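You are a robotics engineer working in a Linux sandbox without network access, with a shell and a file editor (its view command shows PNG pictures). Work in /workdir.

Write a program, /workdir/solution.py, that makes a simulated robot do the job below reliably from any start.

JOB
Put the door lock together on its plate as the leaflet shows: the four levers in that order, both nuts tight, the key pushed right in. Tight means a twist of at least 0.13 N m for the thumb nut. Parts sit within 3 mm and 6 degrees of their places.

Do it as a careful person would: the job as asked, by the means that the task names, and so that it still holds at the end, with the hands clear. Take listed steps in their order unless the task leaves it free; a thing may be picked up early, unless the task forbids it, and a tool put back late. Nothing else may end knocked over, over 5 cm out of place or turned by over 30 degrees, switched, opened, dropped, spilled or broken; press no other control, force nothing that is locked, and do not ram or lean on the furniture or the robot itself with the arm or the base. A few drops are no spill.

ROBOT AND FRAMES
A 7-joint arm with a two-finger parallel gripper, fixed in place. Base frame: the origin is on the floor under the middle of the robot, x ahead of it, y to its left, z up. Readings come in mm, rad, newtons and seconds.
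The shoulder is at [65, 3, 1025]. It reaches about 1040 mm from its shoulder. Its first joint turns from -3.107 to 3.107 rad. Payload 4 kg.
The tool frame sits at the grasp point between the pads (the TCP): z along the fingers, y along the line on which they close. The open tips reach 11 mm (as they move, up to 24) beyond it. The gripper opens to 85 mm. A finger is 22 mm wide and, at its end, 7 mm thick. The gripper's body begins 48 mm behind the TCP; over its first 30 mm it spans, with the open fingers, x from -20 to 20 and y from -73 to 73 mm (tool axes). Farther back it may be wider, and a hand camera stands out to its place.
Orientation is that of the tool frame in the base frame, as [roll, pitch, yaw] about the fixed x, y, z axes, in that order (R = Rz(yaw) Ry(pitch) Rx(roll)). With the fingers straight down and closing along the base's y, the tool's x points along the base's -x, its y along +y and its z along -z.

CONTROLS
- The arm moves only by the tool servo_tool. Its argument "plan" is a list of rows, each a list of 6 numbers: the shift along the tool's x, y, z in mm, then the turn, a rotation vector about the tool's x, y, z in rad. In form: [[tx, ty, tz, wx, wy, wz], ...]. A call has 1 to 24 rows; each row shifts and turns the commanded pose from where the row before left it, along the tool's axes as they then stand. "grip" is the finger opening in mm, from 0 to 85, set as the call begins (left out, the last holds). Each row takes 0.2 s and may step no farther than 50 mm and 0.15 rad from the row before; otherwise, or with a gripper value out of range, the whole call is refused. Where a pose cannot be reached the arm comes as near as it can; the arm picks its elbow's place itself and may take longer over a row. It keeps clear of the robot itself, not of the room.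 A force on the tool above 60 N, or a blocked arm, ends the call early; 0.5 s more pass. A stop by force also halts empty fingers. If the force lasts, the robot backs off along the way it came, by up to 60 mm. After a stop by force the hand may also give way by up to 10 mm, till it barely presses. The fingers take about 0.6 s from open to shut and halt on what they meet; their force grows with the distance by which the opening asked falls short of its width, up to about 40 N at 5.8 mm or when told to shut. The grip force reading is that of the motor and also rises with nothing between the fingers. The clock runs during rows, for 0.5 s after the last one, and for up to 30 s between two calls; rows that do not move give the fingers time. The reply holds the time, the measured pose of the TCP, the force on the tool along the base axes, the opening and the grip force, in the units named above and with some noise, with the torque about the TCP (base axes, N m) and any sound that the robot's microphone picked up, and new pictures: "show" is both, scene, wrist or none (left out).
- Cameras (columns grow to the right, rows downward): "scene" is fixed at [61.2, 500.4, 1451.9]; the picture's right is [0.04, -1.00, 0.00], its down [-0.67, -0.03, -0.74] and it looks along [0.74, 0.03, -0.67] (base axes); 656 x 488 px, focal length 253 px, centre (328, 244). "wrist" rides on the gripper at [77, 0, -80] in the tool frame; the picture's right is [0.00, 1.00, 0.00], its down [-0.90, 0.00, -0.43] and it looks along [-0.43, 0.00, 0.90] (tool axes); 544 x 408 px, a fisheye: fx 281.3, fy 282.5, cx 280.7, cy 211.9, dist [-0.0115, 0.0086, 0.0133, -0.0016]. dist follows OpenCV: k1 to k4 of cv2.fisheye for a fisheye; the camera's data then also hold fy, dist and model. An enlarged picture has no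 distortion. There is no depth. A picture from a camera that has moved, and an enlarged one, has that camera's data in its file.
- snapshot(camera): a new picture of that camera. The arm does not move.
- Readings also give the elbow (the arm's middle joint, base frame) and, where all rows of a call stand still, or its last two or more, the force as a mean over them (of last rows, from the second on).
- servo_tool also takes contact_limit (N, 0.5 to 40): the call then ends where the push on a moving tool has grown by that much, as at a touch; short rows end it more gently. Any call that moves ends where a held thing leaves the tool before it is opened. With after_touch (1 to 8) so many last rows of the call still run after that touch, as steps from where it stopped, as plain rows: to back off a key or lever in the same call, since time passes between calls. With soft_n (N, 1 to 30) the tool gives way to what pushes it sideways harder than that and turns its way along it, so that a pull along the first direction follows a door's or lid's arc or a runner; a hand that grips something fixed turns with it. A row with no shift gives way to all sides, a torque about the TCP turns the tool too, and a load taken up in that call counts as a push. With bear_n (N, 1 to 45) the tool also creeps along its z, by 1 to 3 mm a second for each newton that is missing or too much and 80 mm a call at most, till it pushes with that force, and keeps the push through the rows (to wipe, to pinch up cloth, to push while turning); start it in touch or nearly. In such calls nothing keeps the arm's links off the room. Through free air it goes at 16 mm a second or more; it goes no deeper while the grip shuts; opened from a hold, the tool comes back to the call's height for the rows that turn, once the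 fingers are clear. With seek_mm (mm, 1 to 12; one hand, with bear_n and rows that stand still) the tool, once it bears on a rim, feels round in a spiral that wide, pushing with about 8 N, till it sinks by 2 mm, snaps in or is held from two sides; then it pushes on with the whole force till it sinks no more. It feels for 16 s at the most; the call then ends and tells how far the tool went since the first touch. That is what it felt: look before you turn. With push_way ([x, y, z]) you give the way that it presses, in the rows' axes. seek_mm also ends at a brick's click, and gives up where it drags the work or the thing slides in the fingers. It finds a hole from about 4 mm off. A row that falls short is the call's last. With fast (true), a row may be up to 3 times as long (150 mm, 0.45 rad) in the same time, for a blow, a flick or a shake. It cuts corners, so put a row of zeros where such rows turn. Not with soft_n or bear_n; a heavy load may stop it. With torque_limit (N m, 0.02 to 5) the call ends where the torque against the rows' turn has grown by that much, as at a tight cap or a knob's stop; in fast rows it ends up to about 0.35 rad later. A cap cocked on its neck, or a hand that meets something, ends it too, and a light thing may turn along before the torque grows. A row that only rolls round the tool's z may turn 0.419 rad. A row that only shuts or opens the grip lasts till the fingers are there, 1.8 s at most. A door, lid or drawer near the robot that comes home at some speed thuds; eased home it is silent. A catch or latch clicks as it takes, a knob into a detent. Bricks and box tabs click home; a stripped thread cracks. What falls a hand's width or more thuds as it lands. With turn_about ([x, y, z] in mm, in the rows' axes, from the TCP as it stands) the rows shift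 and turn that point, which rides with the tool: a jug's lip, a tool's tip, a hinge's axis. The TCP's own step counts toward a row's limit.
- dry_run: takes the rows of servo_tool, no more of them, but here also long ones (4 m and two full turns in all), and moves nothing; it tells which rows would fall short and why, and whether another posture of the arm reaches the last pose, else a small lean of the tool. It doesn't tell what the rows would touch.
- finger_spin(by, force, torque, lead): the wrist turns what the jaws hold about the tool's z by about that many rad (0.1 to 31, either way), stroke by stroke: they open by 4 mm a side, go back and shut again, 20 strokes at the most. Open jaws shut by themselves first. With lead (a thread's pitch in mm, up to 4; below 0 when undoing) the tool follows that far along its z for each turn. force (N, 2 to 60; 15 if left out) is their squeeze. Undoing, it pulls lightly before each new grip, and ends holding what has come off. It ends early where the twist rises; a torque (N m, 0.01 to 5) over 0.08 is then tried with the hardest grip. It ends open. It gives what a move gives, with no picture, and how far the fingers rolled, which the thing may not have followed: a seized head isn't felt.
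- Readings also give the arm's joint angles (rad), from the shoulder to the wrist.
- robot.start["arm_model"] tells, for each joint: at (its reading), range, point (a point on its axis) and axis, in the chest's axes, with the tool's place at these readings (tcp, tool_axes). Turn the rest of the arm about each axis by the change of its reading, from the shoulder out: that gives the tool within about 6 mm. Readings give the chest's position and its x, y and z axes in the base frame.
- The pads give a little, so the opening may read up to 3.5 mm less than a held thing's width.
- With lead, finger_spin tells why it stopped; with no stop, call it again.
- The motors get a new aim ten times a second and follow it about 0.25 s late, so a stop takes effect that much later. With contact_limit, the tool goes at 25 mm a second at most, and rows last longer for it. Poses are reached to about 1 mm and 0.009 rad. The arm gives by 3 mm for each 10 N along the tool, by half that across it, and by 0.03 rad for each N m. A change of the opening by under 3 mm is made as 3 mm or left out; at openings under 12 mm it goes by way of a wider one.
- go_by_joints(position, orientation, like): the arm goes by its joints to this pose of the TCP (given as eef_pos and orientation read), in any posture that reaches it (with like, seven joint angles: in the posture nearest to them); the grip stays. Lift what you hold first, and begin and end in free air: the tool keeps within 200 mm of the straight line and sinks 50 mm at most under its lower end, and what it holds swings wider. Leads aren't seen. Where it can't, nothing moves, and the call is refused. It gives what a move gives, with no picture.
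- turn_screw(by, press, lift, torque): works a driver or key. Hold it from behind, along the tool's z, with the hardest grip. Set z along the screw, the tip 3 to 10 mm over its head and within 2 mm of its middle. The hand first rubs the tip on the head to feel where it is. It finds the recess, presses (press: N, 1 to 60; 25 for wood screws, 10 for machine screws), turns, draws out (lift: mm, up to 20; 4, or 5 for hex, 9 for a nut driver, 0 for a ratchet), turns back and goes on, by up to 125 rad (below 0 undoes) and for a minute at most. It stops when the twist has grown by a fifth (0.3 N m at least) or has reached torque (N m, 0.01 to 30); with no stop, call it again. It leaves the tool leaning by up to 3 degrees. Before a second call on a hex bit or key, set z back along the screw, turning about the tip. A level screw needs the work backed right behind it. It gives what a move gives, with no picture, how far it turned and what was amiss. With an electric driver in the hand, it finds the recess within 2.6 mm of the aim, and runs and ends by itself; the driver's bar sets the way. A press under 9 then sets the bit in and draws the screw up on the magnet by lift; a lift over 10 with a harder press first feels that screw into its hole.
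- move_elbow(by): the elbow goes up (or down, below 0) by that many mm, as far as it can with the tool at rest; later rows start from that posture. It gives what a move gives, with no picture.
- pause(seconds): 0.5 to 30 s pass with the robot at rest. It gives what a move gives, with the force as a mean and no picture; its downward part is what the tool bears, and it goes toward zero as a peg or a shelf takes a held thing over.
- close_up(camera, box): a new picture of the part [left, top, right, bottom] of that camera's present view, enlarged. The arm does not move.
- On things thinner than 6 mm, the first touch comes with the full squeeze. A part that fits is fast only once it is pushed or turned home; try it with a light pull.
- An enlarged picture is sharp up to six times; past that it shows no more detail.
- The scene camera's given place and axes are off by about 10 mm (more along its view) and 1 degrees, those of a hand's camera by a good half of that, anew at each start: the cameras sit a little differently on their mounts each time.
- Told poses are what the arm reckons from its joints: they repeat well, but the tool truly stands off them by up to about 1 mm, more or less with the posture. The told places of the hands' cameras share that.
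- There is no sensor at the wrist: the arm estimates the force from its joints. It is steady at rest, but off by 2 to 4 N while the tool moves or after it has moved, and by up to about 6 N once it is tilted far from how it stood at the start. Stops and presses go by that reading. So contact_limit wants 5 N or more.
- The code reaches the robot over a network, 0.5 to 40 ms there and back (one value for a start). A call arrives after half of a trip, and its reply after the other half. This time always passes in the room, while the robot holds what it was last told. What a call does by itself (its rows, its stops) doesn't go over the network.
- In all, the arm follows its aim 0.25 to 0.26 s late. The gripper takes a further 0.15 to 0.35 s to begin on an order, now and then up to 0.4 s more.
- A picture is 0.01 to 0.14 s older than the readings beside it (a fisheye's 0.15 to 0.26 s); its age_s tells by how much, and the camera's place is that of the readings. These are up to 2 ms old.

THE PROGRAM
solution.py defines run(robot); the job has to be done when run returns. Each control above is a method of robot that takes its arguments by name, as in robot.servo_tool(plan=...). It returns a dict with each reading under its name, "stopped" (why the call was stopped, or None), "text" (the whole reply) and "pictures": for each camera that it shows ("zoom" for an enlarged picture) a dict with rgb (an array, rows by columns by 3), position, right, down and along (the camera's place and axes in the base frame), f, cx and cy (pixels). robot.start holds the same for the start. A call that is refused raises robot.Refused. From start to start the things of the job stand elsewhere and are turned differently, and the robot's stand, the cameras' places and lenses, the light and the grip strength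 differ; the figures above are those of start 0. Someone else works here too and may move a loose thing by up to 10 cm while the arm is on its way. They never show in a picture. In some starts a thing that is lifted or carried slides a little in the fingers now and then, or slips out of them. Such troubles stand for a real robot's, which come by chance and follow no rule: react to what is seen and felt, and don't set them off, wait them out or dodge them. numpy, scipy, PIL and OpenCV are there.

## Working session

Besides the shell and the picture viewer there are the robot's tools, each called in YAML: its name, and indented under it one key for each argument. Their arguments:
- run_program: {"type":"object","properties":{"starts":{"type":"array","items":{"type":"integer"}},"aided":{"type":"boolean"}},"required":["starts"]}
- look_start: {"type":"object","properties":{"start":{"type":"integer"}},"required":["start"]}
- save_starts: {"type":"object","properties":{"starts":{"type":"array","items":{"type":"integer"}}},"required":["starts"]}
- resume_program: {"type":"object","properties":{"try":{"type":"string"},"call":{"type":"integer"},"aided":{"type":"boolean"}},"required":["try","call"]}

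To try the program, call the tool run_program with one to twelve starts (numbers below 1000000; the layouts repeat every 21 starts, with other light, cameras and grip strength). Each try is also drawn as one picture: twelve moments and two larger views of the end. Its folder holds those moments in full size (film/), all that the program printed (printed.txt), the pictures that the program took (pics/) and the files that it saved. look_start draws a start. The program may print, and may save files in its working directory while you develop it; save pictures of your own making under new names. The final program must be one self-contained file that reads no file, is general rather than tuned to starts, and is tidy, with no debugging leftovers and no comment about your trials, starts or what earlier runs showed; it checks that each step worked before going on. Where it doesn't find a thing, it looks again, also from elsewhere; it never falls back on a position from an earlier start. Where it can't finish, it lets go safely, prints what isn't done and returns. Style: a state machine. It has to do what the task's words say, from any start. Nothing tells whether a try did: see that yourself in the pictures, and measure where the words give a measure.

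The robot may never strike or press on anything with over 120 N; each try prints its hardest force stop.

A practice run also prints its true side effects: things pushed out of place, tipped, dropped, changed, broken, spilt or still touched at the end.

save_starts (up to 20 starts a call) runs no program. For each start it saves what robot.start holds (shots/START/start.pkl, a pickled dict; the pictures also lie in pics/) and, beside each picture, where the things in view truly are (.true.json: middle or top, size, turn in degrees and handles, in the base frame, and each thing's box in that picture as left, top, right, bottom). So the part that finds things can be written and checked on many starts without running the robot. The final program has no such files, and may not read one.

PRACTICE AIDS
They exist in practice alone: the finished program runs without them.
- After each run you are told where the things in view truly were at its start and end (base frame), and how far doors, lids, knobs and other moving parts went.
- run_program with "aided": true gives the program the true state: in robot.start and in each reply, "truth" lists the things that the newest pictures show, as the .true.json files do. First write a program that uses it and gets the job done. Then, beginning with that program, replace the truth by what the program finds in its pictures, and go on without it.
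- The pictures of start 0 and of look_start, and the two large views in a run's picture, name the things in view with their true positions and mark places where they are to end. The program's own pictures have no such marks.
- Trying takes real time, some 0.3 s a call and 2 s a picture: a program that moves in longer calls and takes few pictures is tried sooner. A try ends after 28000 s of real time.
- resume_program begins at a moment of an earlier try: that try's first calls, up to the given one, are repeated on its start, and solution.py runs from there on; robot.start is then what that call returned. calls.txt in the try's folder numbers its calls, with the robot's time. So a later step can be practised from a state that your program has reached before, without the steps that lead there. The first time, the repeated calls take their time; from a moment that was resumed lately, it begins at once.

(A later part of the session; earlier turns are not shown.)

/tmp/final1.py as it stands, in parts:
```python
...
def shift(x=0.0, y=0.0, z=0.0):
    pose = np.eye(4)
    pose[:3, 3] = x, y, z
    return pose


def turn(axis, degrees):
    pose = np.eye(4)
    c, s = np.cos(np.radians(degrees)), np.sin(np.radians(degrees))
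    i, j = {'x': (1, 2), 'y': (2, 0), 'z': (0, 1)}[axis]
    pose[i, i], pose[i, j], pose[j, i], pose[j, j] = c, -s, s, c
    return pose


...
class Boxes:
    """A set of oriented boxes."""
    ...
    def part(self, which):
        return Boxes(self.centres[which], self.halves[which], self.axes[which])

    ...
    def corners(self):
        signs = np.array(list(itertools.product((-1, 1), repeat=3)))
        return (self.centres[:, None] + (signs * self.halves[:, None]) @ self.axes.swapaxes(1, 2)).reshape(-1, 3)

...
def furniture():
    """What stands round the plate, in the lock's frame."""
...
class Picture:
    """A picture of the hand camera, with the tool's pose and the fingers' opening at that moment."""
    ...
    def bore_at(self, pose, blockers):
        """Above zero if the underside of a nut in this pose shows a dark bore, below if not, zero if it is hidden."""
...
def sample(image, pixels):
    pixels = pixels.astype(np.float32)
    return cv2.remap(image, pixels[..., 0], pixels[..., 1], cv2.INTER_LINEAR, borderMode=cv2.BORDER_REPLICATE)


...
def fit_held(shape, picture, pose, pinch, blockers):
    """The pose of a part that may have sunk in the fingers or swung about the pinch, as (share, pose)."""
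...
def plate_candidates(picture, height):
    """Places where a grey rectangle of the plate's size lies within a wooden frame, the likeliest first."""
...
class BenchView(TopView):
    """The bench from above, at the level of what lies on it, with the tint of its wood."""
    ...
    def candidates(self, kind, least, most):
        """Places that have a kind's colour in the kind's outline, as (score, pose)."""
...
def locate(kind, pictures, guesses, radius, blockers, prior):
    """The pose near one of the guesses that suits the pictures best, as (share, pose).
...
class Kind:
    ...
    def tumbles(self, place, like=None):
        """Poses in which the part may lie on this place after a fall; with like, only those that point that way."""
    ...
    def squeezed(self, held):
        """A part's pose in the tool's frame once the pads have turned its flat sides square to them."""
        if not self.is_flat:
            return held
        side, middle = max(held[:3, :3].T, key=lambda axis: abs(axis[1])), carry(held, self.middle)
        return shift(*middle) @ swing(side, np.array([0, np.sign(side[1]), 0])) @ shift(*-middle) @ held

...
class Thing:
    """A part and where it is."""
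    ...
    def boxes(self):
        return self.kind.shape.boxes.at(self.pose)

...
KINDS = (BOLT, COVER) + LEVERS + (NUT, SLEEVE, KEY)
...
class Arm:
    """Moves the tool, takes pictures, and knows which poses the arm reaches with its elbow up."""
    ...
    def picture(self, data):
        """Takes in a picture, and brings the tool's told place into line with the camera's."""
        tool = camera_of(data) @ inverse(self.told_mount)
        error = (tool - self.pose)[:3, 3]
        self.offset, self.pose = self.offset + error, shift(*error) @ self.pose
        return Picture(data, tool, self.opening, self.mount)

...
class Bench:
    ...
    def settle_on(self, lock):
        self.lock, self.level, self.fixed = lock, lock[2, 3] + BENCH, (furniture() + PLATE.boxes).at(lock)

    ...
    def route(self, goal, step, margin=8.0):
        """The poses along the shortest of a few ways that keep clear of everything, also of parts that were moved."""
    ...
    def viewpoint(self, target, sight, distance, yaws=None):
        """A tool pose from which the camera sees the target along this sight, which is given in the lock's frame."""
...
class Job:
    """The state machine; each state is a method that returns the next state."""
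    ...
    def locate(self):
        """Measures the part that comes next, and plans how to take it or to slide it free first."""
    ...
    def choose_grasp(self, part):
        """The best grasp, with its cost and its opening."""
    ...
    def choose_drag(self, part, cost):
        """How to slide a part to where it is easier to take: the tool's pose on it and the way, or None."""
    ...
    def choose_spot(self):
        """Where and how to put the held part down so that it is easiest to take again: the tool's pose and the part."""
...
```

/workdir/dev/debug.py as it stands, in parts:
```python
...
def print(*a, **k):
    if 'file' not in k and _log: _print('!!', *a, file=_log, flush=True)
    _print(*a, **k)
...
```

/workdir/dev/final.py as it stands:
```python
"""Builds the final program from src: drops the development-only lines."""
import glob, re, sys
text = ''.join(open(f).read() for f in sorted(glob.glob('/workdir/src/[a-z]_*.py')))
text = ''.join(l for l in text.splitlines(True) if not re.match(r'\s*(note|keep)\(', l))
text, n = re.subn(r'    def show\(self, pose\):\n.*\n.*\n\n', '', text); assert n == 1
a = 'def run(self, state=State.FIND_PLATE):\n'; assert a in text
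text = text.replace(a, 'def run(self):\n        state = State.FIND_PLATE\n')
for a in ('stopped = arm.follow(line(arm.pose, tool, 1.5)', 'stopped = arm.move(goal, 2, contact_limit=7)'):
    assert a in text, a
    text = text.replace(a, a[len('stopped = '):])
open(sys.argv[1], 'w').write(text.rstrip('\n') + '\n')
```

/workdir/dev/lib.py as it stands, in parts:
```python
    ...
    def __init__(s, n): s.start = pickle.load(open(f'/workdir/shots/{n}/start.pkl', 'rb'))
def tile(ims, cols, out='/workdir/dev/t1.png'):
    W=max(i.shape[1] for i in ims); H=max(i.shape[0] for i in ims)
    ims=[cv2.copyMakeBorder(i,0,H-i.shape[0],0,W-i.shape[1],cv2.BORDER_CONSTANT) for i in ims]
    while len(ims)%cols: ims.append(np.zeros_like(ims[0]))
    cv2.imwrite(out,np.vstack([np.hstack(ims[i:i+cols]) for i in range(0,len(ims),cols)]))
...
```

```bash
cd /workdir && cat > dev/t_same.py <<'E'
import glob, pickle, sys, types, random, numpy as np
def load(p):
    m = types.ModuleType(p); exec(compile(open(p).read(), p, 'exec'), m.__dict__); return m
A, B = load(sys.argv[1]), load(sys.argv[2])
def flat(x):
    if x is None: return [-7.0]
    if hasattr(x, 'kind') and hasattr(x, 'pose'): return flat(x.pose)
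    if isinstance(x, (list, tuple)): return [v for y in x for v in flat(y)]
    return list(np.nan_to_num(np.ravel(x).astype(float)))
def same(tag, f):
    r = []
    for M in (A, B):
        try: r.append(flat(f(M)))
        except M.Trouble: r.append([-9.0])
    ok = len(r[0]) == len(r[1]) and np.allclose(*r); counts[tag.split()[0], ok] = counts.get((tag.split()[0], ok), 0) + 1
    if not ok: print('DIFFERENT', tag)
counts = {}
for i in range(9):
    same('grasps', lambda M: [tuple(g) for g in M.KINDS[i].grasps])
    same('shape', lambda M: (lambda s: [s.points, s.tangents, s.faces, s.sides, s.heights, s.bores, s.rods, s.boxes.corners(), s.solid.corners()])(M.KINDS[i].shape))
    same('tumbles', lambda M: M.KINDS[i].tumbles(np.zeros(3)))
    same('squeezed', lambda M: M.KINDS[i].squeezed(M.turn('z', 7) @ M.turn('x', 170)))
same('furniture', lambda M: M.furniture().corners())
def job_at(M, f):
    d = pickle.load(open(f, 'rb')); K = {k.name: k for k in M.KINDS}
    class R: start = pickle.load(open(glob.glob(f.rsplit('/', 1)[0] + '/state_000*.pkl')[0], 'rb'))['start']
    job = M.Job(R); b = job.bench; job.arm.mount = d['mount']; b.settle_on(d['lock']); job.arm.pose = d['pose']; job.arm.opening = d['opening']; b.wood = d['wood']
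    b.loose = [M.Thing(K[k], *p) for k, *p in d['loose']]; b.built = [M.Thing(K[k], p, np.inf) for k, p in d['built']]
    b.carried = d['carried'] and M.Thing(K[d['carried'][0]], d['carried'][1]); job.part = None if d['part'] is None else b.loose[d['part']]
    job.width = d['rest']['width']
    return job
random.seed(1)
def some(p, n): l = sorted(glob.glob(p)); return random.sample(l, min(n, len(l)))
for f in some('runs/05[68]*/state_*_PICK.pkl', 14):
    def g(M):
        j = job_at(M, f); c = j.choose_grasp(j.part)
        return c[0], tuple(c[1]), c[2], j.bench.route(j.part.pose @ c[1].pose @ M.shift(z=-55), 30), j.bench.viewpoint(j.part.middle, (0.3, 0.5), 200)
    same('pick ' + f, g)
for f in some('runs/05[568]*/state_*_DRAG.pkl', 4):
    same('drag ' + f, lambda M: (lambda j: j.choose_drag(j.part, j.choose_grasp(j.part)[0]))(job_at(M, f)))
for f in some('runs/058*/state_*_SET_DOWN.pkl', 4):
    same('spot ' + f, lambda M: job_at(M, f).choose_spot())
for f in some('runs/058*/keep_*_measure.pkl', 8) + some('runs/058*/keep_*_held.pkl', 8):
    tag, k, ps, pose = pickle.load(open(f, 'rb'))
    def g(M):
        kind = {q.name: q for q in M.KINDS}[k]; pics = [M.Picture(*p) for p in ps]
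        if tag == 'held': return M.fit_held(kind.shape, pics[0], M.shift(1, 1, 2) @ pose, pics[0].tool @ M.shift(z=18), M.Boxes())
        return M.locate(kind, pics, [M.shift(3, 2) @ pose], 12, M.furniture(), M.AT_REST), pics[0].bore_at(pose @ M.FLIPPED, M.Boxes())
    same(tag + ' ' + f, g)
for n in (0, 5):
    s = pickle.load(open(f'shots/{n}/start.pkl', 'rb'))
    def g(M):
        class R: start = s
        a = M.Arm(R); p = a.picture(s['pictures']['wrist']); v = M.BenchView(p, M.shift(470, 380, 763))
        return M.plate_candidates(p, np.int64(763)), v.candidates(M.BOLT, 0.01, 3), v.candidates(M.NUT, 0.01, 3)
    same('view', g)
print(counts)
E
time python3 dev/t_same.py /tmp/final0.py /tmp/final1.py
```

```text
{('grasps', True): 9, ('shape', True): 9, ('tumbles', True): 9, ('squeezed', True): 9, ('furniture', True): 1, ('pick', True): 14, ('drag', True): 4, ('spot', True): 4, ('measure', True): 8, ('held', True): 8, ('view', True): 2}
real	1m3.623s
user	1m2.124s
sys	0m0.430s
```

```bash
cd /workdir && python3 dev/final.py solution.py && cp solution.py final_v1.py && python3 -c "import solution" && rm -rf __pycache__ && grep -n -i -E "truth|pickle|open\(|debug|start [0-9]|trial|\bnote\(|keep\(" solution.py | cut -c1-140; grep -n "#" solution.py | cut -c1-120
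```

```text
230:            flat, way = flat[keep(*flat.T)], way[keep(*flat.T)]
978:        self.note(robot.start)
990:            self.note(self.robot.pause(seconds=1.0))
993:    def note(self, reply):
1044:            if self.note(self.robot.servo_tool(plan=rows[first:first + 24], **options))['stopped']:
1064:        self.note(self.robot.servo_tool(plan=[STILL] * 6, grip=float(opening)))
1077:                self.note(self.robot.go_by_joints(position=goal[:3, 3].tolist(), orientation=angles.tolist(),
1083:            self.note(self.robot.move_elbow(by=120))
1830:        reply = self.arm.note(self.robot.finger_spin(by=angle, force=force, torque=torque, lead=1.0))
23:# ------------------------------------------------------------------------------------------ geometry
186:# -------------------------------------------------------------------------------- shapes of the things
403:# -------------------------------------------------------------------------------------------- seeing
742:# ----------------------------------------------------------------------------------------- the parts
958:# ------------------------------------------------------------------------------------------- the arm
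1114:# ----------------------------------------------------------------------- moving and looking at the bench
1358:# ------------------------------------------------------------------------------------------- the job
1413:    # The plate and the camera
1463:    # Finding and taking a part
1757:    # Putting a part in
```

run_program:
  starts: [20,89,90,91,92,93,94,95,96,97,98,99]
  aided: false

```text
start 20: the program ran to its end; ended at 1659 s after 673 calls; force stops 0; side effects: none; picture: runs/059_start20/film.png
truly, at the start (base frame, mm): lock bolt middle [339.0, 402.0, 746.0], turned 53.0 degrees; brass lever middle [388.0, 552.0, 749.0], turned -49.0 degrees; blued lever middle [291.0, 462.0, 749.0], turned -45.0 degrees; copper lever middle [423.0, 617.0, 749.0], turned -44.0 degrees; black lever middle [350.0, 522.0, 749.0], turned -54.0 degrees; spacer sleeve middle [513.0, 288.0, 751.0], turned 131.0 degrees; spacer sleeve middle [656.0, 390.0, 751.0], turned -110.0 degrees; lock cover middle [720.0, 310.0, 752.0], turned -47.0 degrees; door key middle [628.0, 168.0, 775.0], turned -45.0 degrees; thumb nut middle [410.0, 239.0, 748.0], turned -105.0 degrees; thumb nut middle [483.0, 258.0, 748.0], turned 165.0 degrees; green drawer middle [733.0, 108.0, 784.0], turned -45.0 degrees
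truly, at the end (base frame, mm): lock bolt middle [521.0, 416.0, 769.0], turned -45.0 degrees; blued lever middle [505.0, 429.0, 771.0], turned -45.0 degrees; lock cover middle [503.0, 417.0, 776.0], turned -45.0 degrees; door key middle [492.0, 407.0, 796.0], turned -44.0 degrees; thumb nut middle [523.0, 376.0, 796.0], turned 13.0 degrees; thumb nut middle [461.0, 438.0, 796.0], turned 15.0 degrees
locate: the cover is no longer in its place
align: stopped in row 9: the held thing left the tool; the commanded pose is now the measured one
locate: the cover is no longer in its place
align: stopped in row 5: the held thing left the tool; the commanded pose is now the measured one
align: stopped in row 8: the held thing left the tool; the commanded pose is now the measured one
The lock is assembled.

start 89: the program ran to its end; ended at 1464 s after 585 calls; force stops 0; side effects: none; picture: runs/059_start89/film.png
truly, at the start (base frame, mm): lock bolt middle [562.0, -307.0, 746.0], turned -54.0 degrees; brass lever middle [548.0, -377.0, 749.0], turned -135.0 degrees; blued lever middle [401.0, -306.0, 746.0], turned -139.0 degrees; copper lever middle [592.0, -428.0, 749.0], turned -141.0 degrees; black lever middle [480.0, -335.0, 749.0], turned -132.0 degrees; spacer sleeve middle [288.0, -472.0, 751.0], turned -35.0 degrees; spacer sleeve middle [538.0, -527.0, 751.0], turned -158.0 degrees; lock cover middle [292.0, -674.0, 752.0], turned 120.0 degrees; door key middle [168.0, -628.0, 775.0], turned -135.0 degrees; thumb nut middle [238.0, -459.0, 748.0], turned 53.0 degrees; thumb nut middle [269.0, -509.0, 748.0], turned -169.0 degrees; knurled nut middle [552.0, -78.0, 749.0], turned 45.0 degrees; knurled nut middle [590.0, -117.0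, 749.0], turned 45.0 degrees; knurled nut middle [594.0, -35.0, 749.0], turned 45.0 degrees; knurled nut middle [633.0, -74.0, 749.0], turned 45.0 degrees; brass cap middle [633.0, -159.0, 746.0], turned 45.0 degrees
truly, at the end (base frame, mm): lock bolt middle [416.0, -521.0, 769.0], turned -135.0 degrees; blued lever middle [429.0, -505.0, 771.0], turned -135.0 degrees; lock cover middle [418.0, -502.0, 776.0], turned -135.0 degrees; door key middle [408.0, -492.0, 796.0], turned -135.0 degrees; thumb nut middle [376.0, -523.0, 796.0], turned 160.0 degrees; thumb nut middle [438.0, -461.0, 796.0], turned -64.0 degrees
The lock is assembled.

start 90: the program ran to its end; ended at 1512 s after 589 calls; force stops 0; side effects: none; picture: runs/059_start90/film.png
truly, at the start (base frame, mm): lock bolt middle [275.0, 429.0, 753.0], turned -29.0 degrees; brass lever middle [224.0, 628.0, 749.0], turned -44.0 degrees; blued lever middle [133.0, 481.0, 743.0], turned -76.0 degrees; copper lever middle [295.0, 688.0, 747.0], turned -45.0 degrees; black lever middle [197.0, 579.0, 749.0], turned -42.0 degrees; spacer sleeve middle [374.0, 381.0, 751.0], turned 136.0 degrees; spacer sleeve middle [324.0, 597.0, 751.0], turned 66.0 degrees; lock cover middle [506.0, 442.0, 752.0], turned -61.0 degrees; door key middle [486.0, 239.0, 775.0], turned -45.0 degrees; thumb nut middle [365.0, 338.0, 748.0], turned 9.0 degrees; thumb nut middle [390.0, 281.0, 748.0], turned 46.0 degrees; knurled nut middle [-64.0, 622.0, 749.0], turned 135.0 degrees; knurled nut middle [-25.0, 661.0, 749.0], turned 135.0 degrees; brass cap middle [18.0, 704.0, 746.0], turned 135.0 degrees; knurled nut middle [-106.0, 665.0, 749.0], turned 135.0 degrees; knurled nut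 middle [-67.0, 704.0, 749.0], turned 135.0 degrees
truly, at the end (base frame, mm): lock bolt middle [380.0, 487.0, 769.0], turned -45.0 degrees; lock cover middle [360.0, 488.0, 776.0], turned -46.0 degrees; door key middle [351.0, 478.0, 796.0], turned -45.0 degrees; thumb nut middle [320.0, 509.0, 796.0], turned 116.0 degrees; thumb nut middle [382.0, 447.0, 796.0], turned 154.0 degrees; leaflet middle [503.0, 616.0, 995.0], turned -45.0 degrees; green drawer middle [592.0, 179.0, 784.0], turned -45.0 degrees
check: the key does not sit right
The lock is assembled.

start 91: the program ran to its end; ended at 1477 s after 583 calls; force stops 0; side effects: none; picture: runs/059_start91/film.png
truly, at the start (base frame, mm): lock bolt middle [603.0, 419.0, 746.0], turned 35.0 degrees; brass lever middle [340.0, 650.0, 749.0], turned -37.0 degrees; blued lever middle [252.0, 558.0, 749.0], turned -31.0 degrees; copper lever middle [400.0, 721.0, 747.0], turned -32.0 degrees; black lever middle [281.0, 618.0, 749.0], turned -41.0 degrees; spacer sleeve middle [714.0, 384.0, 751.0], turned -94.0 degrees; spacer sleeve middle [371.0, 428.0, 753.0], turned -138.0 degrees; lock cover middle [565.0, 203.0, 752.0], turned -21.0 degrees; door key middle [592.0, 274.0, 775.0], turned -45.0 degrees; thumb nut middle [469.0, 283.0, 748.0], turned -35.0 degrees; thumb nut middle [437.0, 318.0, 748.0], turned 158.0 degrees; green drawer middle [698.0, 214.0, 784.0], turned -45.0 degrees; teal drawer middle [776.0, 292.0, 784.0], turned -45.0 degrees; blue drawer middle [797.0, 115.0, 784.0], turned -45.0 degrees; leaflet middle [602.0, 659.0, 995.0], turned -45.0 degrees; cream drawer middle [875.0, 193.0, 784.0], turned -45.0 degrees
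truly, at the end (base frame, mm): lock bolt middle [485.0, 523.0, 769.0], turned -45.0 degrees; blued lever middle [469.0, 535.0, 771.0], turned -45.0 degrees; lock cover middle [467.0, 523.0, 776.0], turned -45.0 degrees; door key middle [457.0, 513.0, 796.0], turned -45.0 degrees; thumb nut middle [488.0, 482.0, 796.0], turned 75.0 degrees; thumb nut middle [426.0, 544.0, 796.0], turned -91.0 degrees
The lock is assembled.

start 92: the program ran to its end; ended at 1511 s after 614 calls; force stops 0; side effects: none; picture: runs/059_start92/film.png
truly, at the start (base frame, mm): lock bolt middle [516.0, 293.0, 754.0], turned -99.0 degrees; brass lever middle [462.0, 539.0, 749.0], turned -47.0 degrees; blued lever middle [356.0, 420.0, 746.0], turned -23.0 degrees; copper lever middle [518.0, 587.0, 749.0], turned -59.0 degrees; black lever middle [393.0, 517.0, 749.0], turned -46.0 degrees; spacer sleeve middle [569.0, 529.0, 751.0], turned -144.0 degrees; spacer sleeve middle [737.0, 229.0, 751.0], turned 22.0 degrees; lock cover middle [707.0, 343.0, 752.0], turned 37.0 degrees; door key middle [698.0, 168.0, 775.0], turned -45.0 degrees; thumb nut middle [597.0, 200.0, 748.0], turned -26.0 degrees; thumb nut middle [662.0, 113.0, 748.0], turned 35.0 degrees; green drawer middle [804.0, 108.0, 784.0], turned -45.0 degrees
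truly, at the end (base frame, mm): lock bolt middle [591.0, 417.0, 769.0], turned -45.0 degrees; blued lever middle [575.0, 429.0, 771.0], turned -44.0 degrees; lock cover middle [573.0, 418.0, 776.0], turned -45.0 degrees; door key middle [563.0, 408.0, 796.0], turned -45.0 degrees; thumb nut middle [532.0, 438.0, 796.0], turned 81.0 degrees; thumb nut middle [594.0, 376.0, 796.0], turned 140.0 degrees
locate: the key is not to be seen
The lock is assembled.

start 93: the program ran to its end; ended at 1525 s after 548 calls; force stops 0; side effects: none; picture: runs/059_start93/film.png
truly, at the start (base frame, mm): lock bolt middle [260.0, 529.0, 746.0], turned -4.0 degrees; brass lever middle [301.0, 680.0, 749.0], turned -39.0 degrees; blued lever middle [207.0, 616.0, 749.0], turned -49.0 degrees; copper lever middle [367.0, 743.0, 749.0], turned -59.0 degrees; black lever middle [264.0, 646.0, 749.0], turned -45.0 degrees; spacer sleeve middle [660.0, 370.0, 751.0], turned -134.0 degrees; lock cover middle [592.0, 427.0, 752.0], turned -103.0 degrees; door key middle [557.0, 309.0, 775.0], turned -45.0 degrees; thumb nut middle [442.0, 378.0, 748.0], turned -27.0 degrees; thumb nut middle [462.0, 312.0, 748.0], turned -95.0 degrees
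truly, at the end (base frame, mm): lock bolt middle [449.0, 558.0, 769.0], turned -46.0 degrees; lock cover middle [431.0, 559.0, 776.0], turned -46.0 degrees; door key middle [421.0, 549.0, 796.0], turned -46.0 degrees; thumb nut middle [390.0, 580.0, 796.0], turned 82.0 degrees; thumb nut middle [453.0, 518.0, 796.0], turned 14.0 degrees
insert: the cover does not go in
The lock is assembled.

start 94: the program ran to its end; ended at 1617 s after 628 calls; force stops 0; side effects: none; picture: runs/059_start94/film.png
truly, at the start (base frame, mm): lock bolt middle [468.0, 256.0, 746.0], turned 47.0 degrees; brass lever middle [377.0, 548.0, 749.0], turned -45.0 degrees; blued lever middle [258.0, 434.0, 746.0], turned -75.0 degrees; copper lever middle [417.0, 615.0, 749.0], turned -36.0 degrees; black lever middle [355.0, 498.0, 749.0], turned -46.0 degrees; spacer sleeve middle [520.0, 515.0, 751.0], turned -131.0 degrees; spacer sleeve middle [530.0, 236.0, 751.0], turned 123.0 degrees; lock cover middle [686.0, 293.0, 752.0], turned 73.0 degrees; door key middle [628.0, 168.0, 775.0], turned -45.0 degrees; thumb nut middle [591.0, 326.0, 748.0], turned -131.0 degrees; thumb nut middle [609.0, 88.0, 748.0], turned 140.0 degrees; green drawer middle [733.0, 108.0, 784.0], turned -45.0 degrees
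truly, at the end (base frame, mm): lock bolt middle [520.0, 417.0, 769.0], turned -45.0 degrees; lock cover middle [502.0, 417.0, 776.0], turned -45.0 degrees; door key middle [491.0, 407.0, 796.0], turned -45.0 degrees; thumb nut middle [461.0, 438.0, 796.0], turned -22.0 degrees; thumb nut middle [523.0, 376.0, 796.0], turned -110.0 degrees
the sleeve seems to have moved
locate: the sleeve is no longer in its place
locate: the sleeve is not to be seen
The lock is assembled.

start 95: the program ran to its end; ended at 1644 s after 653 calls; force stops 0; side effects: none; picture: runs/059_start95/film.png
truly, at the start (base frame, mm): lock bolt middle [360.0, 367.0, 752.0], turned 152.0 degrees; brass lever middle [388.0, 556.0, 749.0], turned -45.0 degrees; blued lever middle [291.0, 462.0, 749.0], turned -45.0 degrees; copper lever middle [465.0, 582.0, 748.0], turned -41.0 degrees; black lever middle [348.0, 494.0, 749.0], turned -40.0 degrees; spacer sleeve middle [462.0, 366.0, 751.0], turned 136.0 degrees; spacer sleeve middle [543.0, 235.0, 751.0], turned 46.0 degrees; lock cover middle [647.0, 385.0, 752.0], turned 112.0 degrees; door key middle [628.0, 168.0, 775.0], turned -45.0 degrees; thumb nut middle [485.0, 262.0, 748.0], turned 41.0 degrees; thumb nut middle [603.0, 320.0, 748.0], turned -155.0 degrees; green drawer middle [733.0, 108.0, 784.0], turned -45.0 degrees; leaflet middle [638.0, 553.0, 995.0], turned -45.0 degrees
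truly, at the end (base frame, mm): lock bolt middle [520.0, 417.0, 769.0], turned -45.0 degrees; lock cover middle [501.0, 418.0, 776.0], turned -46.0 degrees; door key middle [492.0, 407.0, 796.0], turned -45.0 degrees; thumb nut middle [461.0, 438.0, 796.0], turned 141.0 degrees; thumb nut middle [523.0, 376.0, 796.0], turned -48.0 degrees
check: the key does not sit right
The lock is assembled.

start 96: the program ran to its end; ended at 1496 s after 577 calls; force stops 0; side effects: none; picture: runs/059_start96/film.png
truly, at the start (base frame, mm): lock bolt middle [274.0, 416.0, 746.0], turned -31.0 degrees; brass lever middle [376.0, 545.0, 749.0], turned -41.0 degrees; blued lever middle [294.0, 462.0, 749.0], turned -48.0 degrees; copper lever middle [442.0, 611.0, 748.0], turned -51.0 degrees; black lever middle [329.0, 506.0, 749.0], turned -47.0 degrees; spacer sleeve middle [790.0, 282.0, 751.0], turned -172.0 degrees; spacer sleeve middle [482.0, 327.0, 751.0], turned -52.0 degrees; lock cover middle [630.0, 309.0, 752.0], turned 48.0 degrees; door key middle [628.0, 168.0, 775.0], turned -45.0 degrees; thumb nut middle [484.0, 238.0, 748.0], turned -180.0 degrees; thumb nut middle [519.0, 188.0, 748.0], turned -126.0 degrees; green drawer middle [733.0, 108.0, 784.0], turned -45.0 degrees; leaflet middle [633.0, 559.0, 995.0], turned -45.0 degrees; teal drawer middle [811.0, 186.0, 784.0], turned -45.0 degrees
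truly, at the end (base frame, mm): lock bolt middle [521.0, 417.0, 769.0], turned -45.0 degrees; blued lever middle [505.0, 428.0, 771.0], turned -45.0 degrees; lock cover middle [503.0, 416.0, 776.0], turned -46.0 degrees; door key middle [492.0, 407.0, 796.0], turned -45.0 degrees; thumb nut middle [461.0, 438.0, 796.0], turned -67.0 degrees; thumb nut middle [523.0, 376.0, 796.0], turned -14.0 degrees
the bolt seems to have moved
locate: the bolt is no longer in its place
The lock is assembled.

start 97: the program ran to its end; ended at 1670 s after 662 calls; force stops 0; side effects: none; picture: runs/059_start97/film.png
truly, at the start (base frame, mm): lock bolt middle [248.0, 332.0, 746.0], turned 122.0 degrees; brass lever middle [344.0, 520.0, 749.0], turned -48.0 degrees; blued lever middle [287.0, 394.0, 747.0], turned -40.0 degrees; copper lever middle [435.0, 552.0, 747.0], turned -38.0 degrees; black lever middle [294.0, 466.0, 749.0], turned -45.0 degrees; spacer sleeve middle [535.0, 174.0, 751.0], turned -46.0 degrees; spacer sleeve middle [378.0, 358.0, 751.0], turned 89.0 degrees; lock cover middle [630.0, 277.0, 752.0], turned 10.0 degrees; door key middle [592.0, 133.0, 775.0], turned -45.0 degrees; thumb nut middle [460.0, 243.0, 748.0], turned 9.0 degrees; thumb nut middle [452.0, 135.0, 748.0], turned 173.0 degrees; leaflet middle [602.0, 517.0, 995.0], turned -45.0 degrees
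truly, at the end (base frame, mm): lock bolt middle [485.0, 381.0, 769.0], turned -45.0 degrees; blued lever middle [469.0, 393.0, 771.0], turned -45.0 degrees; lock cover middle [466.0, 382.0, 776.0], turned -45.0 degrees; door key middle [456.0, 372.0, 796.0], turned -44.0 degrees; thumb nut middle [426.0, 403.0, 796.0], turned 116.0 degrees; thumb nut middle [488.0, 341.0, 796.0], turned -79.0 degrees; leaflet middle [602.0, 517.0, 995.0], turned -45.0 degrees
align: stopped in row 10: the held thing left the tool; the commanded pose is now the measured one
The lock is assembled.

start 98: the program ran to its end; ended at 1407 s after 573 calls; force stops 0; side effects: none; picture: runs/059_start98/film.png
truly, at the start (base frame, mm): lock bolt middle [427.0, 355.0, 754.0], turned -13.0 degrees; brass lever middle [420.0, 561.0, 749.0], turned -45.0 degrees; blued lever middle [340.0, 442.0, 747.0], turned -52.0 degrees; copper lever middle [498.0, 601.0, 747.0], turned -35.0 degrees; black lever middle [360.0, 554.0, 749.0], turned -50.0 degrees; spacer sleeve middle [582.0, 230.0, 751.0], turned 87.0 degrees; spacer sleeve middle [514.0, 265.0, 751.0], turned 27.0 degrees; lock cover middle [670.0, 383.0, 752.0], turned -114.0 degrees; door key middle [663.0, 203.0, 775.0], turned -45.0 degrees; thumb nut middle [625.0, 271.0, 748.0], turned -168.0 degrees; thumb nut middle [612.0, 134.0, 748.0], turned -24.0 degrees; green drawer middle [769.0, 144.0, 784.0], turned -45.0 degrees; blue drawer middle [868.0, 45.0, 784.0], turned -45.0 degrees
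truly, at the end (base frame, mm): lock bolt middle [556.0, 452.0, 769.0], turned -45.0 degrees; lock cover middle [537.0, 453.0, 776.0], turned -45.0 degrees; door key middle [528.0, 443.0, 796.0], turned -45.0 degrees; thumb nut middle [496.0, 474.0, 796.0], turned -60.0 degrees; thumb nut middle [559.0, 412.0, 796.0], turned 83.0 degrees
insert: the key does not go in
check: the key does not sit right
check: the key does not sit right
check: the key does not sit right
The lock is assembled.

start 99: the program ran to its end; ended at 1539 s after 606 calls; force stops 0; side effects: none; picture: runs/059_start99/film.png
truly, at the start (base frame, mm): lock bolt middle [676.0, 152.0, 746.0], turned 17.0 degrees; brass lever middle [704.0, 220.0, 749.0], turned -90.0 degrees; blued lever middle [573.0, 179.0, 748.0], turned -88.0 degrees; copper lever middle [773.0, 175.0, 747.0], turned -78.0 degrees; black lever middle [654.0, 239.0, 749.0], turned -93.0 degrees; spacer sleeve middle [786.0, -202.0, 751.0], turned 74.0 degrees; spacer sleeve middle [801.0, 1.0, 751.0], turned 103.0 degrees; lock cover middle [548.0, -7.0, 753.0], turned 166.0 degrees; door key middle [613.0, -225.0, 775.0], turned -90.0 degrees; thumb nut middle [655.0, -118.0, 748.0], turned -158.0 degrees; thumb nut middle [518.0, -159.0, 748.0], turned 97.0 degrees; knurled nut middle [495.0, 435.0, 749.0], turned 90.0 degrees; knurled nut middle [550.0, 435.0, 749.0], turned 90.0 degrees; knurled nut middle [495.0, 495.0, 749.0], turned 90.0 degrees; knurled nut middle [550.0, 495.0, 749.0], turned 90.0 degrees; brass cap middle [610.0, 435.0, 746.0], turned 90.0 degrees
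truly, at the end (base frame, mm): lock bolt middle [713.0, 26.0, 769.0], turned -90.0 degrees; blued lever middle [710.0, 46.0, 771.0], turned -90.0 degrees; lock cover middle [699.0, 40.0, 776.0], turned -90.0 degrees; door key middle [686.0, 41.0, 796.0], turned -90.0 degrees; thumb nut middle [686.0, 84.0, 796.0], turned -49.0 degrees; thumb nut middle [686.0, -4.0, 796.0], turned -158.0 degrees
The lock is assembled.
```

```bash
cd /workdir && ls runs/059_start20 && ls runs/059_start20/pics | wc -l && ls runs/059_start20/pics | tail -4 && grep -n "finger_spin" runs/059_start20/calls.txt | cut -c1-330; sed -n 1,4p runs/059_start20/calls.txt | cut -c1-250
```

```text
calls.txt
film
film.png
pics
printed.txt
solution.py
368
726_zoom.json
726_zoom.png
732_zoom.json
732_zoom.png
570:570 1160.6 s finger_spin
571:571 1230.5 s finger_spin
572:572 1269.7 s finger_spin
578:578 1293.2 s finger_spin
616:616 1417.2 s finger_spin
617:617 1487.5 s finger_spin
618:618 1525.9 s finger_spin
622:622 1545.7 s finger_spin
1 7.7 s go_by_joints
2 9.2 s pause
3 11.1 s servo_tool
4 11.1 s snapshot
```

View /workdir/runs/059_start20/film.png

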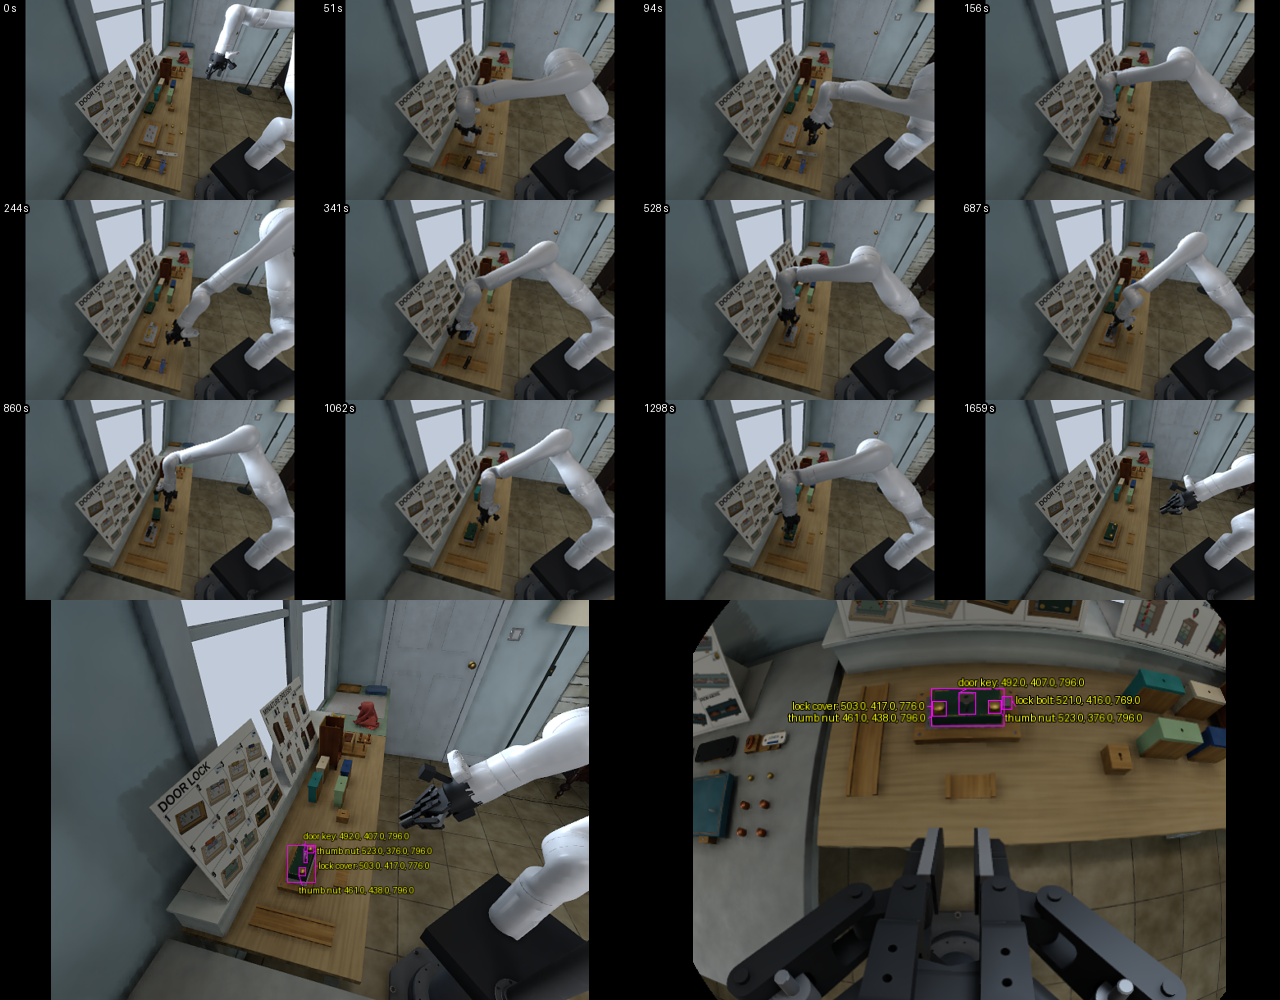

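```bash
cd /workdir && cat runs/059_start20/pics/726_zoom.json | head -c 600; echo; cat > dev/stack.py <<'E'
# stack.py RUN : for each try, the last picture of the whole plate before the cover is on, and the last close-up of all
import sys, glob, json, re, cv2, numpy as np
tiles = []
for d in sorted(glob.glob(f'/workdir/runs/{sys.argv[1]}_start*'), key=lambda d: int(d.split('start')[1])):
    files = sorted(glob.glob(d + '/pics/*_zoom.png'), key=lambda f: int(f.rsplit('/', 1)[1].split('_')[0]))
    metas = [json.load(open(f[:-3] + 'json')) for f in files]
    # the lock's place: where the axes of the last close-ups of the key cross is not needed; use the calibration views
    A, b = np.zeros((3, 3)), np.zeros(3)
    for f, m in list(zip(files, metas))[1:7]:
        h, w = cv2.imread(f).shape[:2]
        r = np.array(m['along']) + np.array(m['right']) * (w / 2 - m['cx']) / m['f'] + np.array(m['down']) * (h / 2 - m['cy']) / m['f']; r /= np.linalg.norm(r)
        P = np.eye(3) - np.outer(r, r); A += P; b += P @ m['position']
    lock = np.linalg.solve(A, b); lock[2] = 775
    best = None
    for f, m in zip(files, metas):
        im = cv2.imread(f); h, w = im.shape[:2]; v = lock - m['position']; z = v @ m['along']
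        u = np.array([m['f'] * (v @ m['right']) / z + m['cx'], m['f'] * (v @ m['down']) / z + m['cy']])
        span = w / m['f'] * z
        green = ((im[..., 1] > 1.45 * im[..., 2] + 4) & (im[..., 1] > 0.95 * im[..., 0])).mean()
        if z > 0 and abs(u / (w, h) - 0.5).max() < 0.25 and 90 < span < 260 and green < 0.01: best = f
    for f in (best, files[-1]):
        im = cv2.imread(f); im = (255 * (im / 255.) ** 0.75).astype(np.uint8); s = 300 / max(im.shape[:2]); im = cv2.resize(im, None, fx=s, fy=s, interpolation=cv2.INTER_AREA)
        im = cv2.copyMakeBorder(im, 0, 300 - im.shape[0], 0, 300 - im.shape[1], cv2.BORDER_CONSTANT)
        cv2.putText(im, d.split('start')[1] + ' ' + f.rsplit('/', 1)[1][:3], (4, 16), 0, .55, (0, 255, 255), 2); tiles.append(im)
while len(tiles) % 6: tiles.append(tiles[0] * 0)
cv2.imwrite('/workdir/dev/t1.png', np.vstack([np.hstack(tiles[i:i + 6]) for i in range(0, len(tiles), 6)]))
E
python3 dev/stack.py 059
```

```text
{"position": [446.3, 436.1, 978.7], "right": [-0.7137, 0.7005, 0.0003], "down": [0.631, 0.6427, 0.4344], "along": [0.3041, 0.3102, -0.9007], "f": 1044.1, "cx": 707.7, "cy": 754.8, "age_s": 0.249}
```

View /workdir/dev/t1.png

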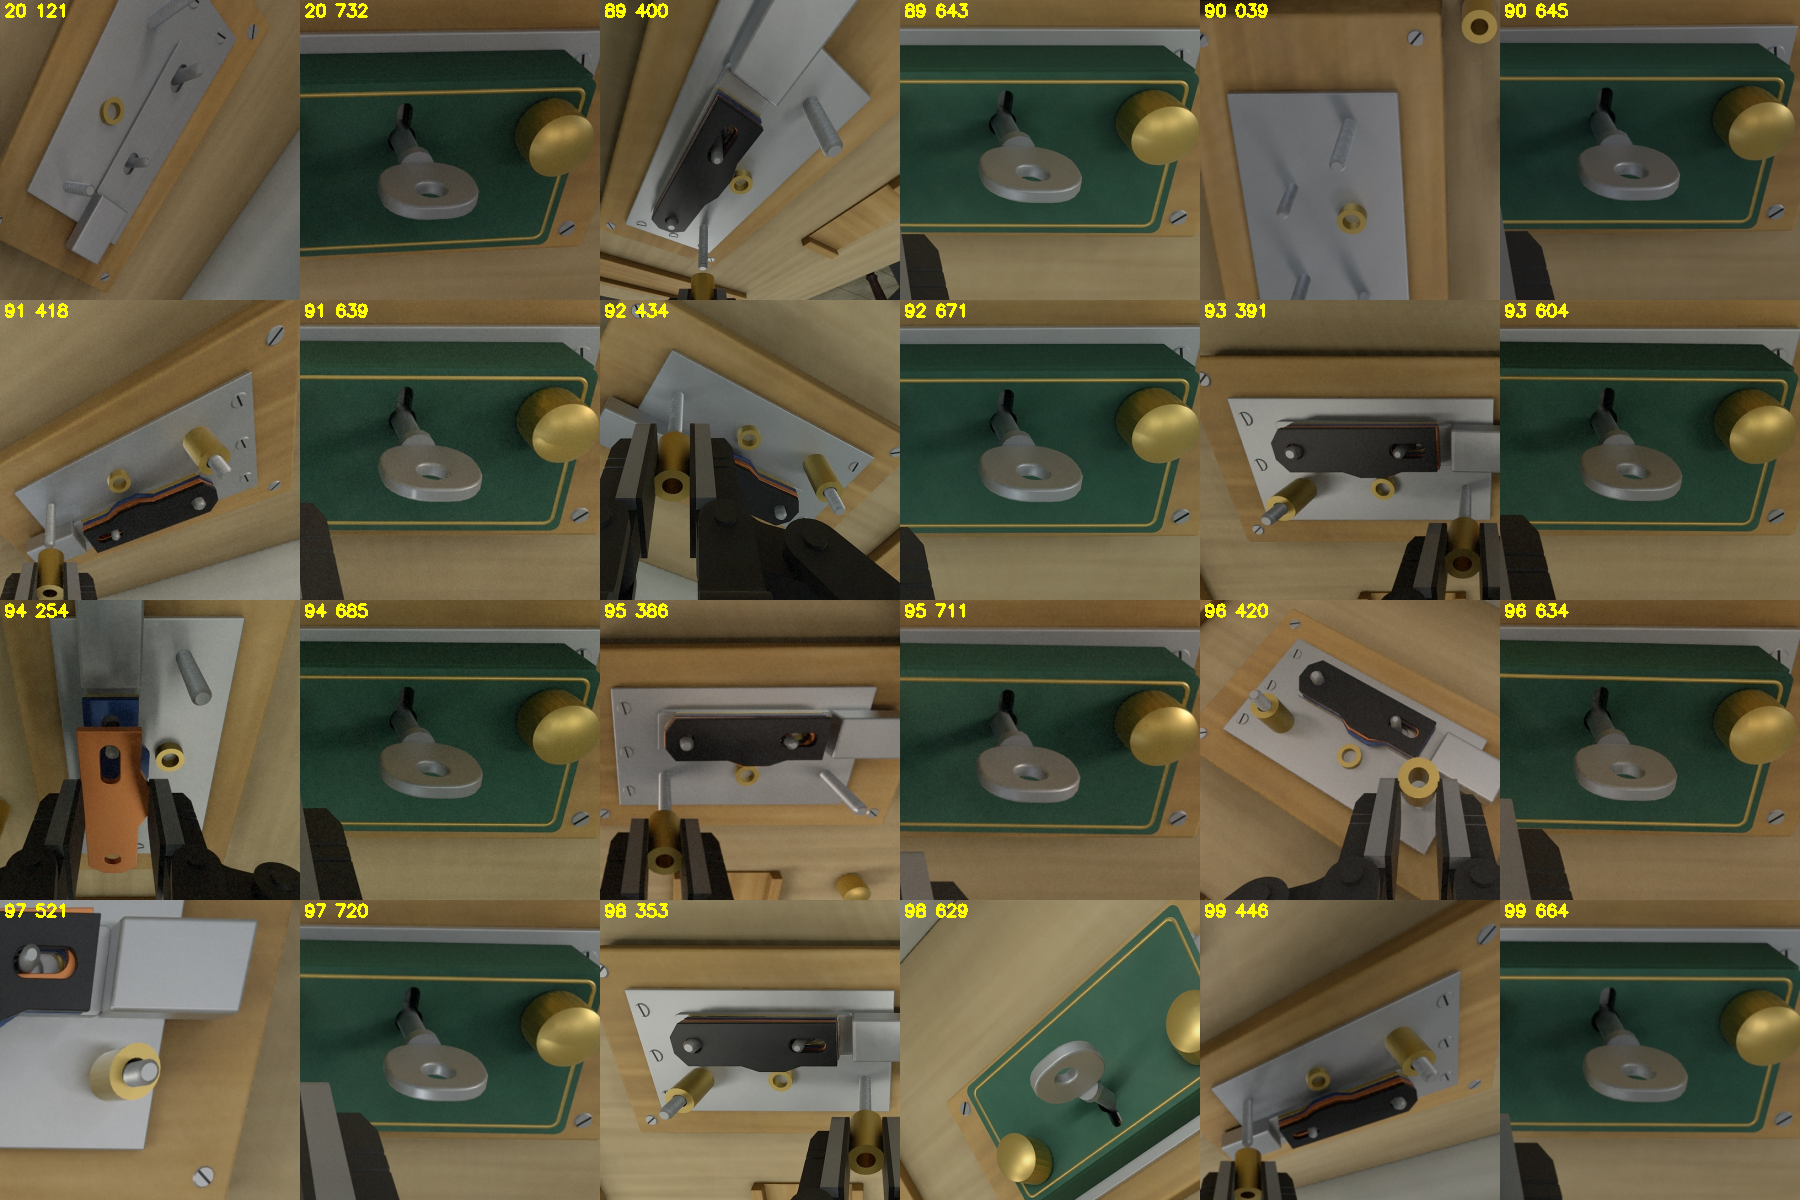

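```bash
cd /workdir && python3 - <<'E'
s=open('dev/stack.py').read()
s=s.replace("list(zip(files, metas))[1:7]","list(zip(files, metas))[-2:]")
s=s.replace("best = None","best = []; last = []")
s=s.replace("if z > 0 and abs(u / (w, h) - 0.5).max() < 0.25 and 90 < span < 260 and green < 0.01: best = f",
 "if z > 0 and green < 0.01 and abs(u / (w, h) - 0.5).max() < 0.3 and 90 < span < 300: best.append(f)\n        if z > 0 and green < 0.01 and 30 < np.linalg.norm((u - (w / 2, h / 2)) * span / w) < 60 and span < 90: last.append(f)")
s=s.replace("for f in (best, files[-1]):","for f in (best[-1], last[-1]):")
open('dev/stack.py','w').write(s)
E
python3 dev/stack.py 059
```

```text
(no output)
```

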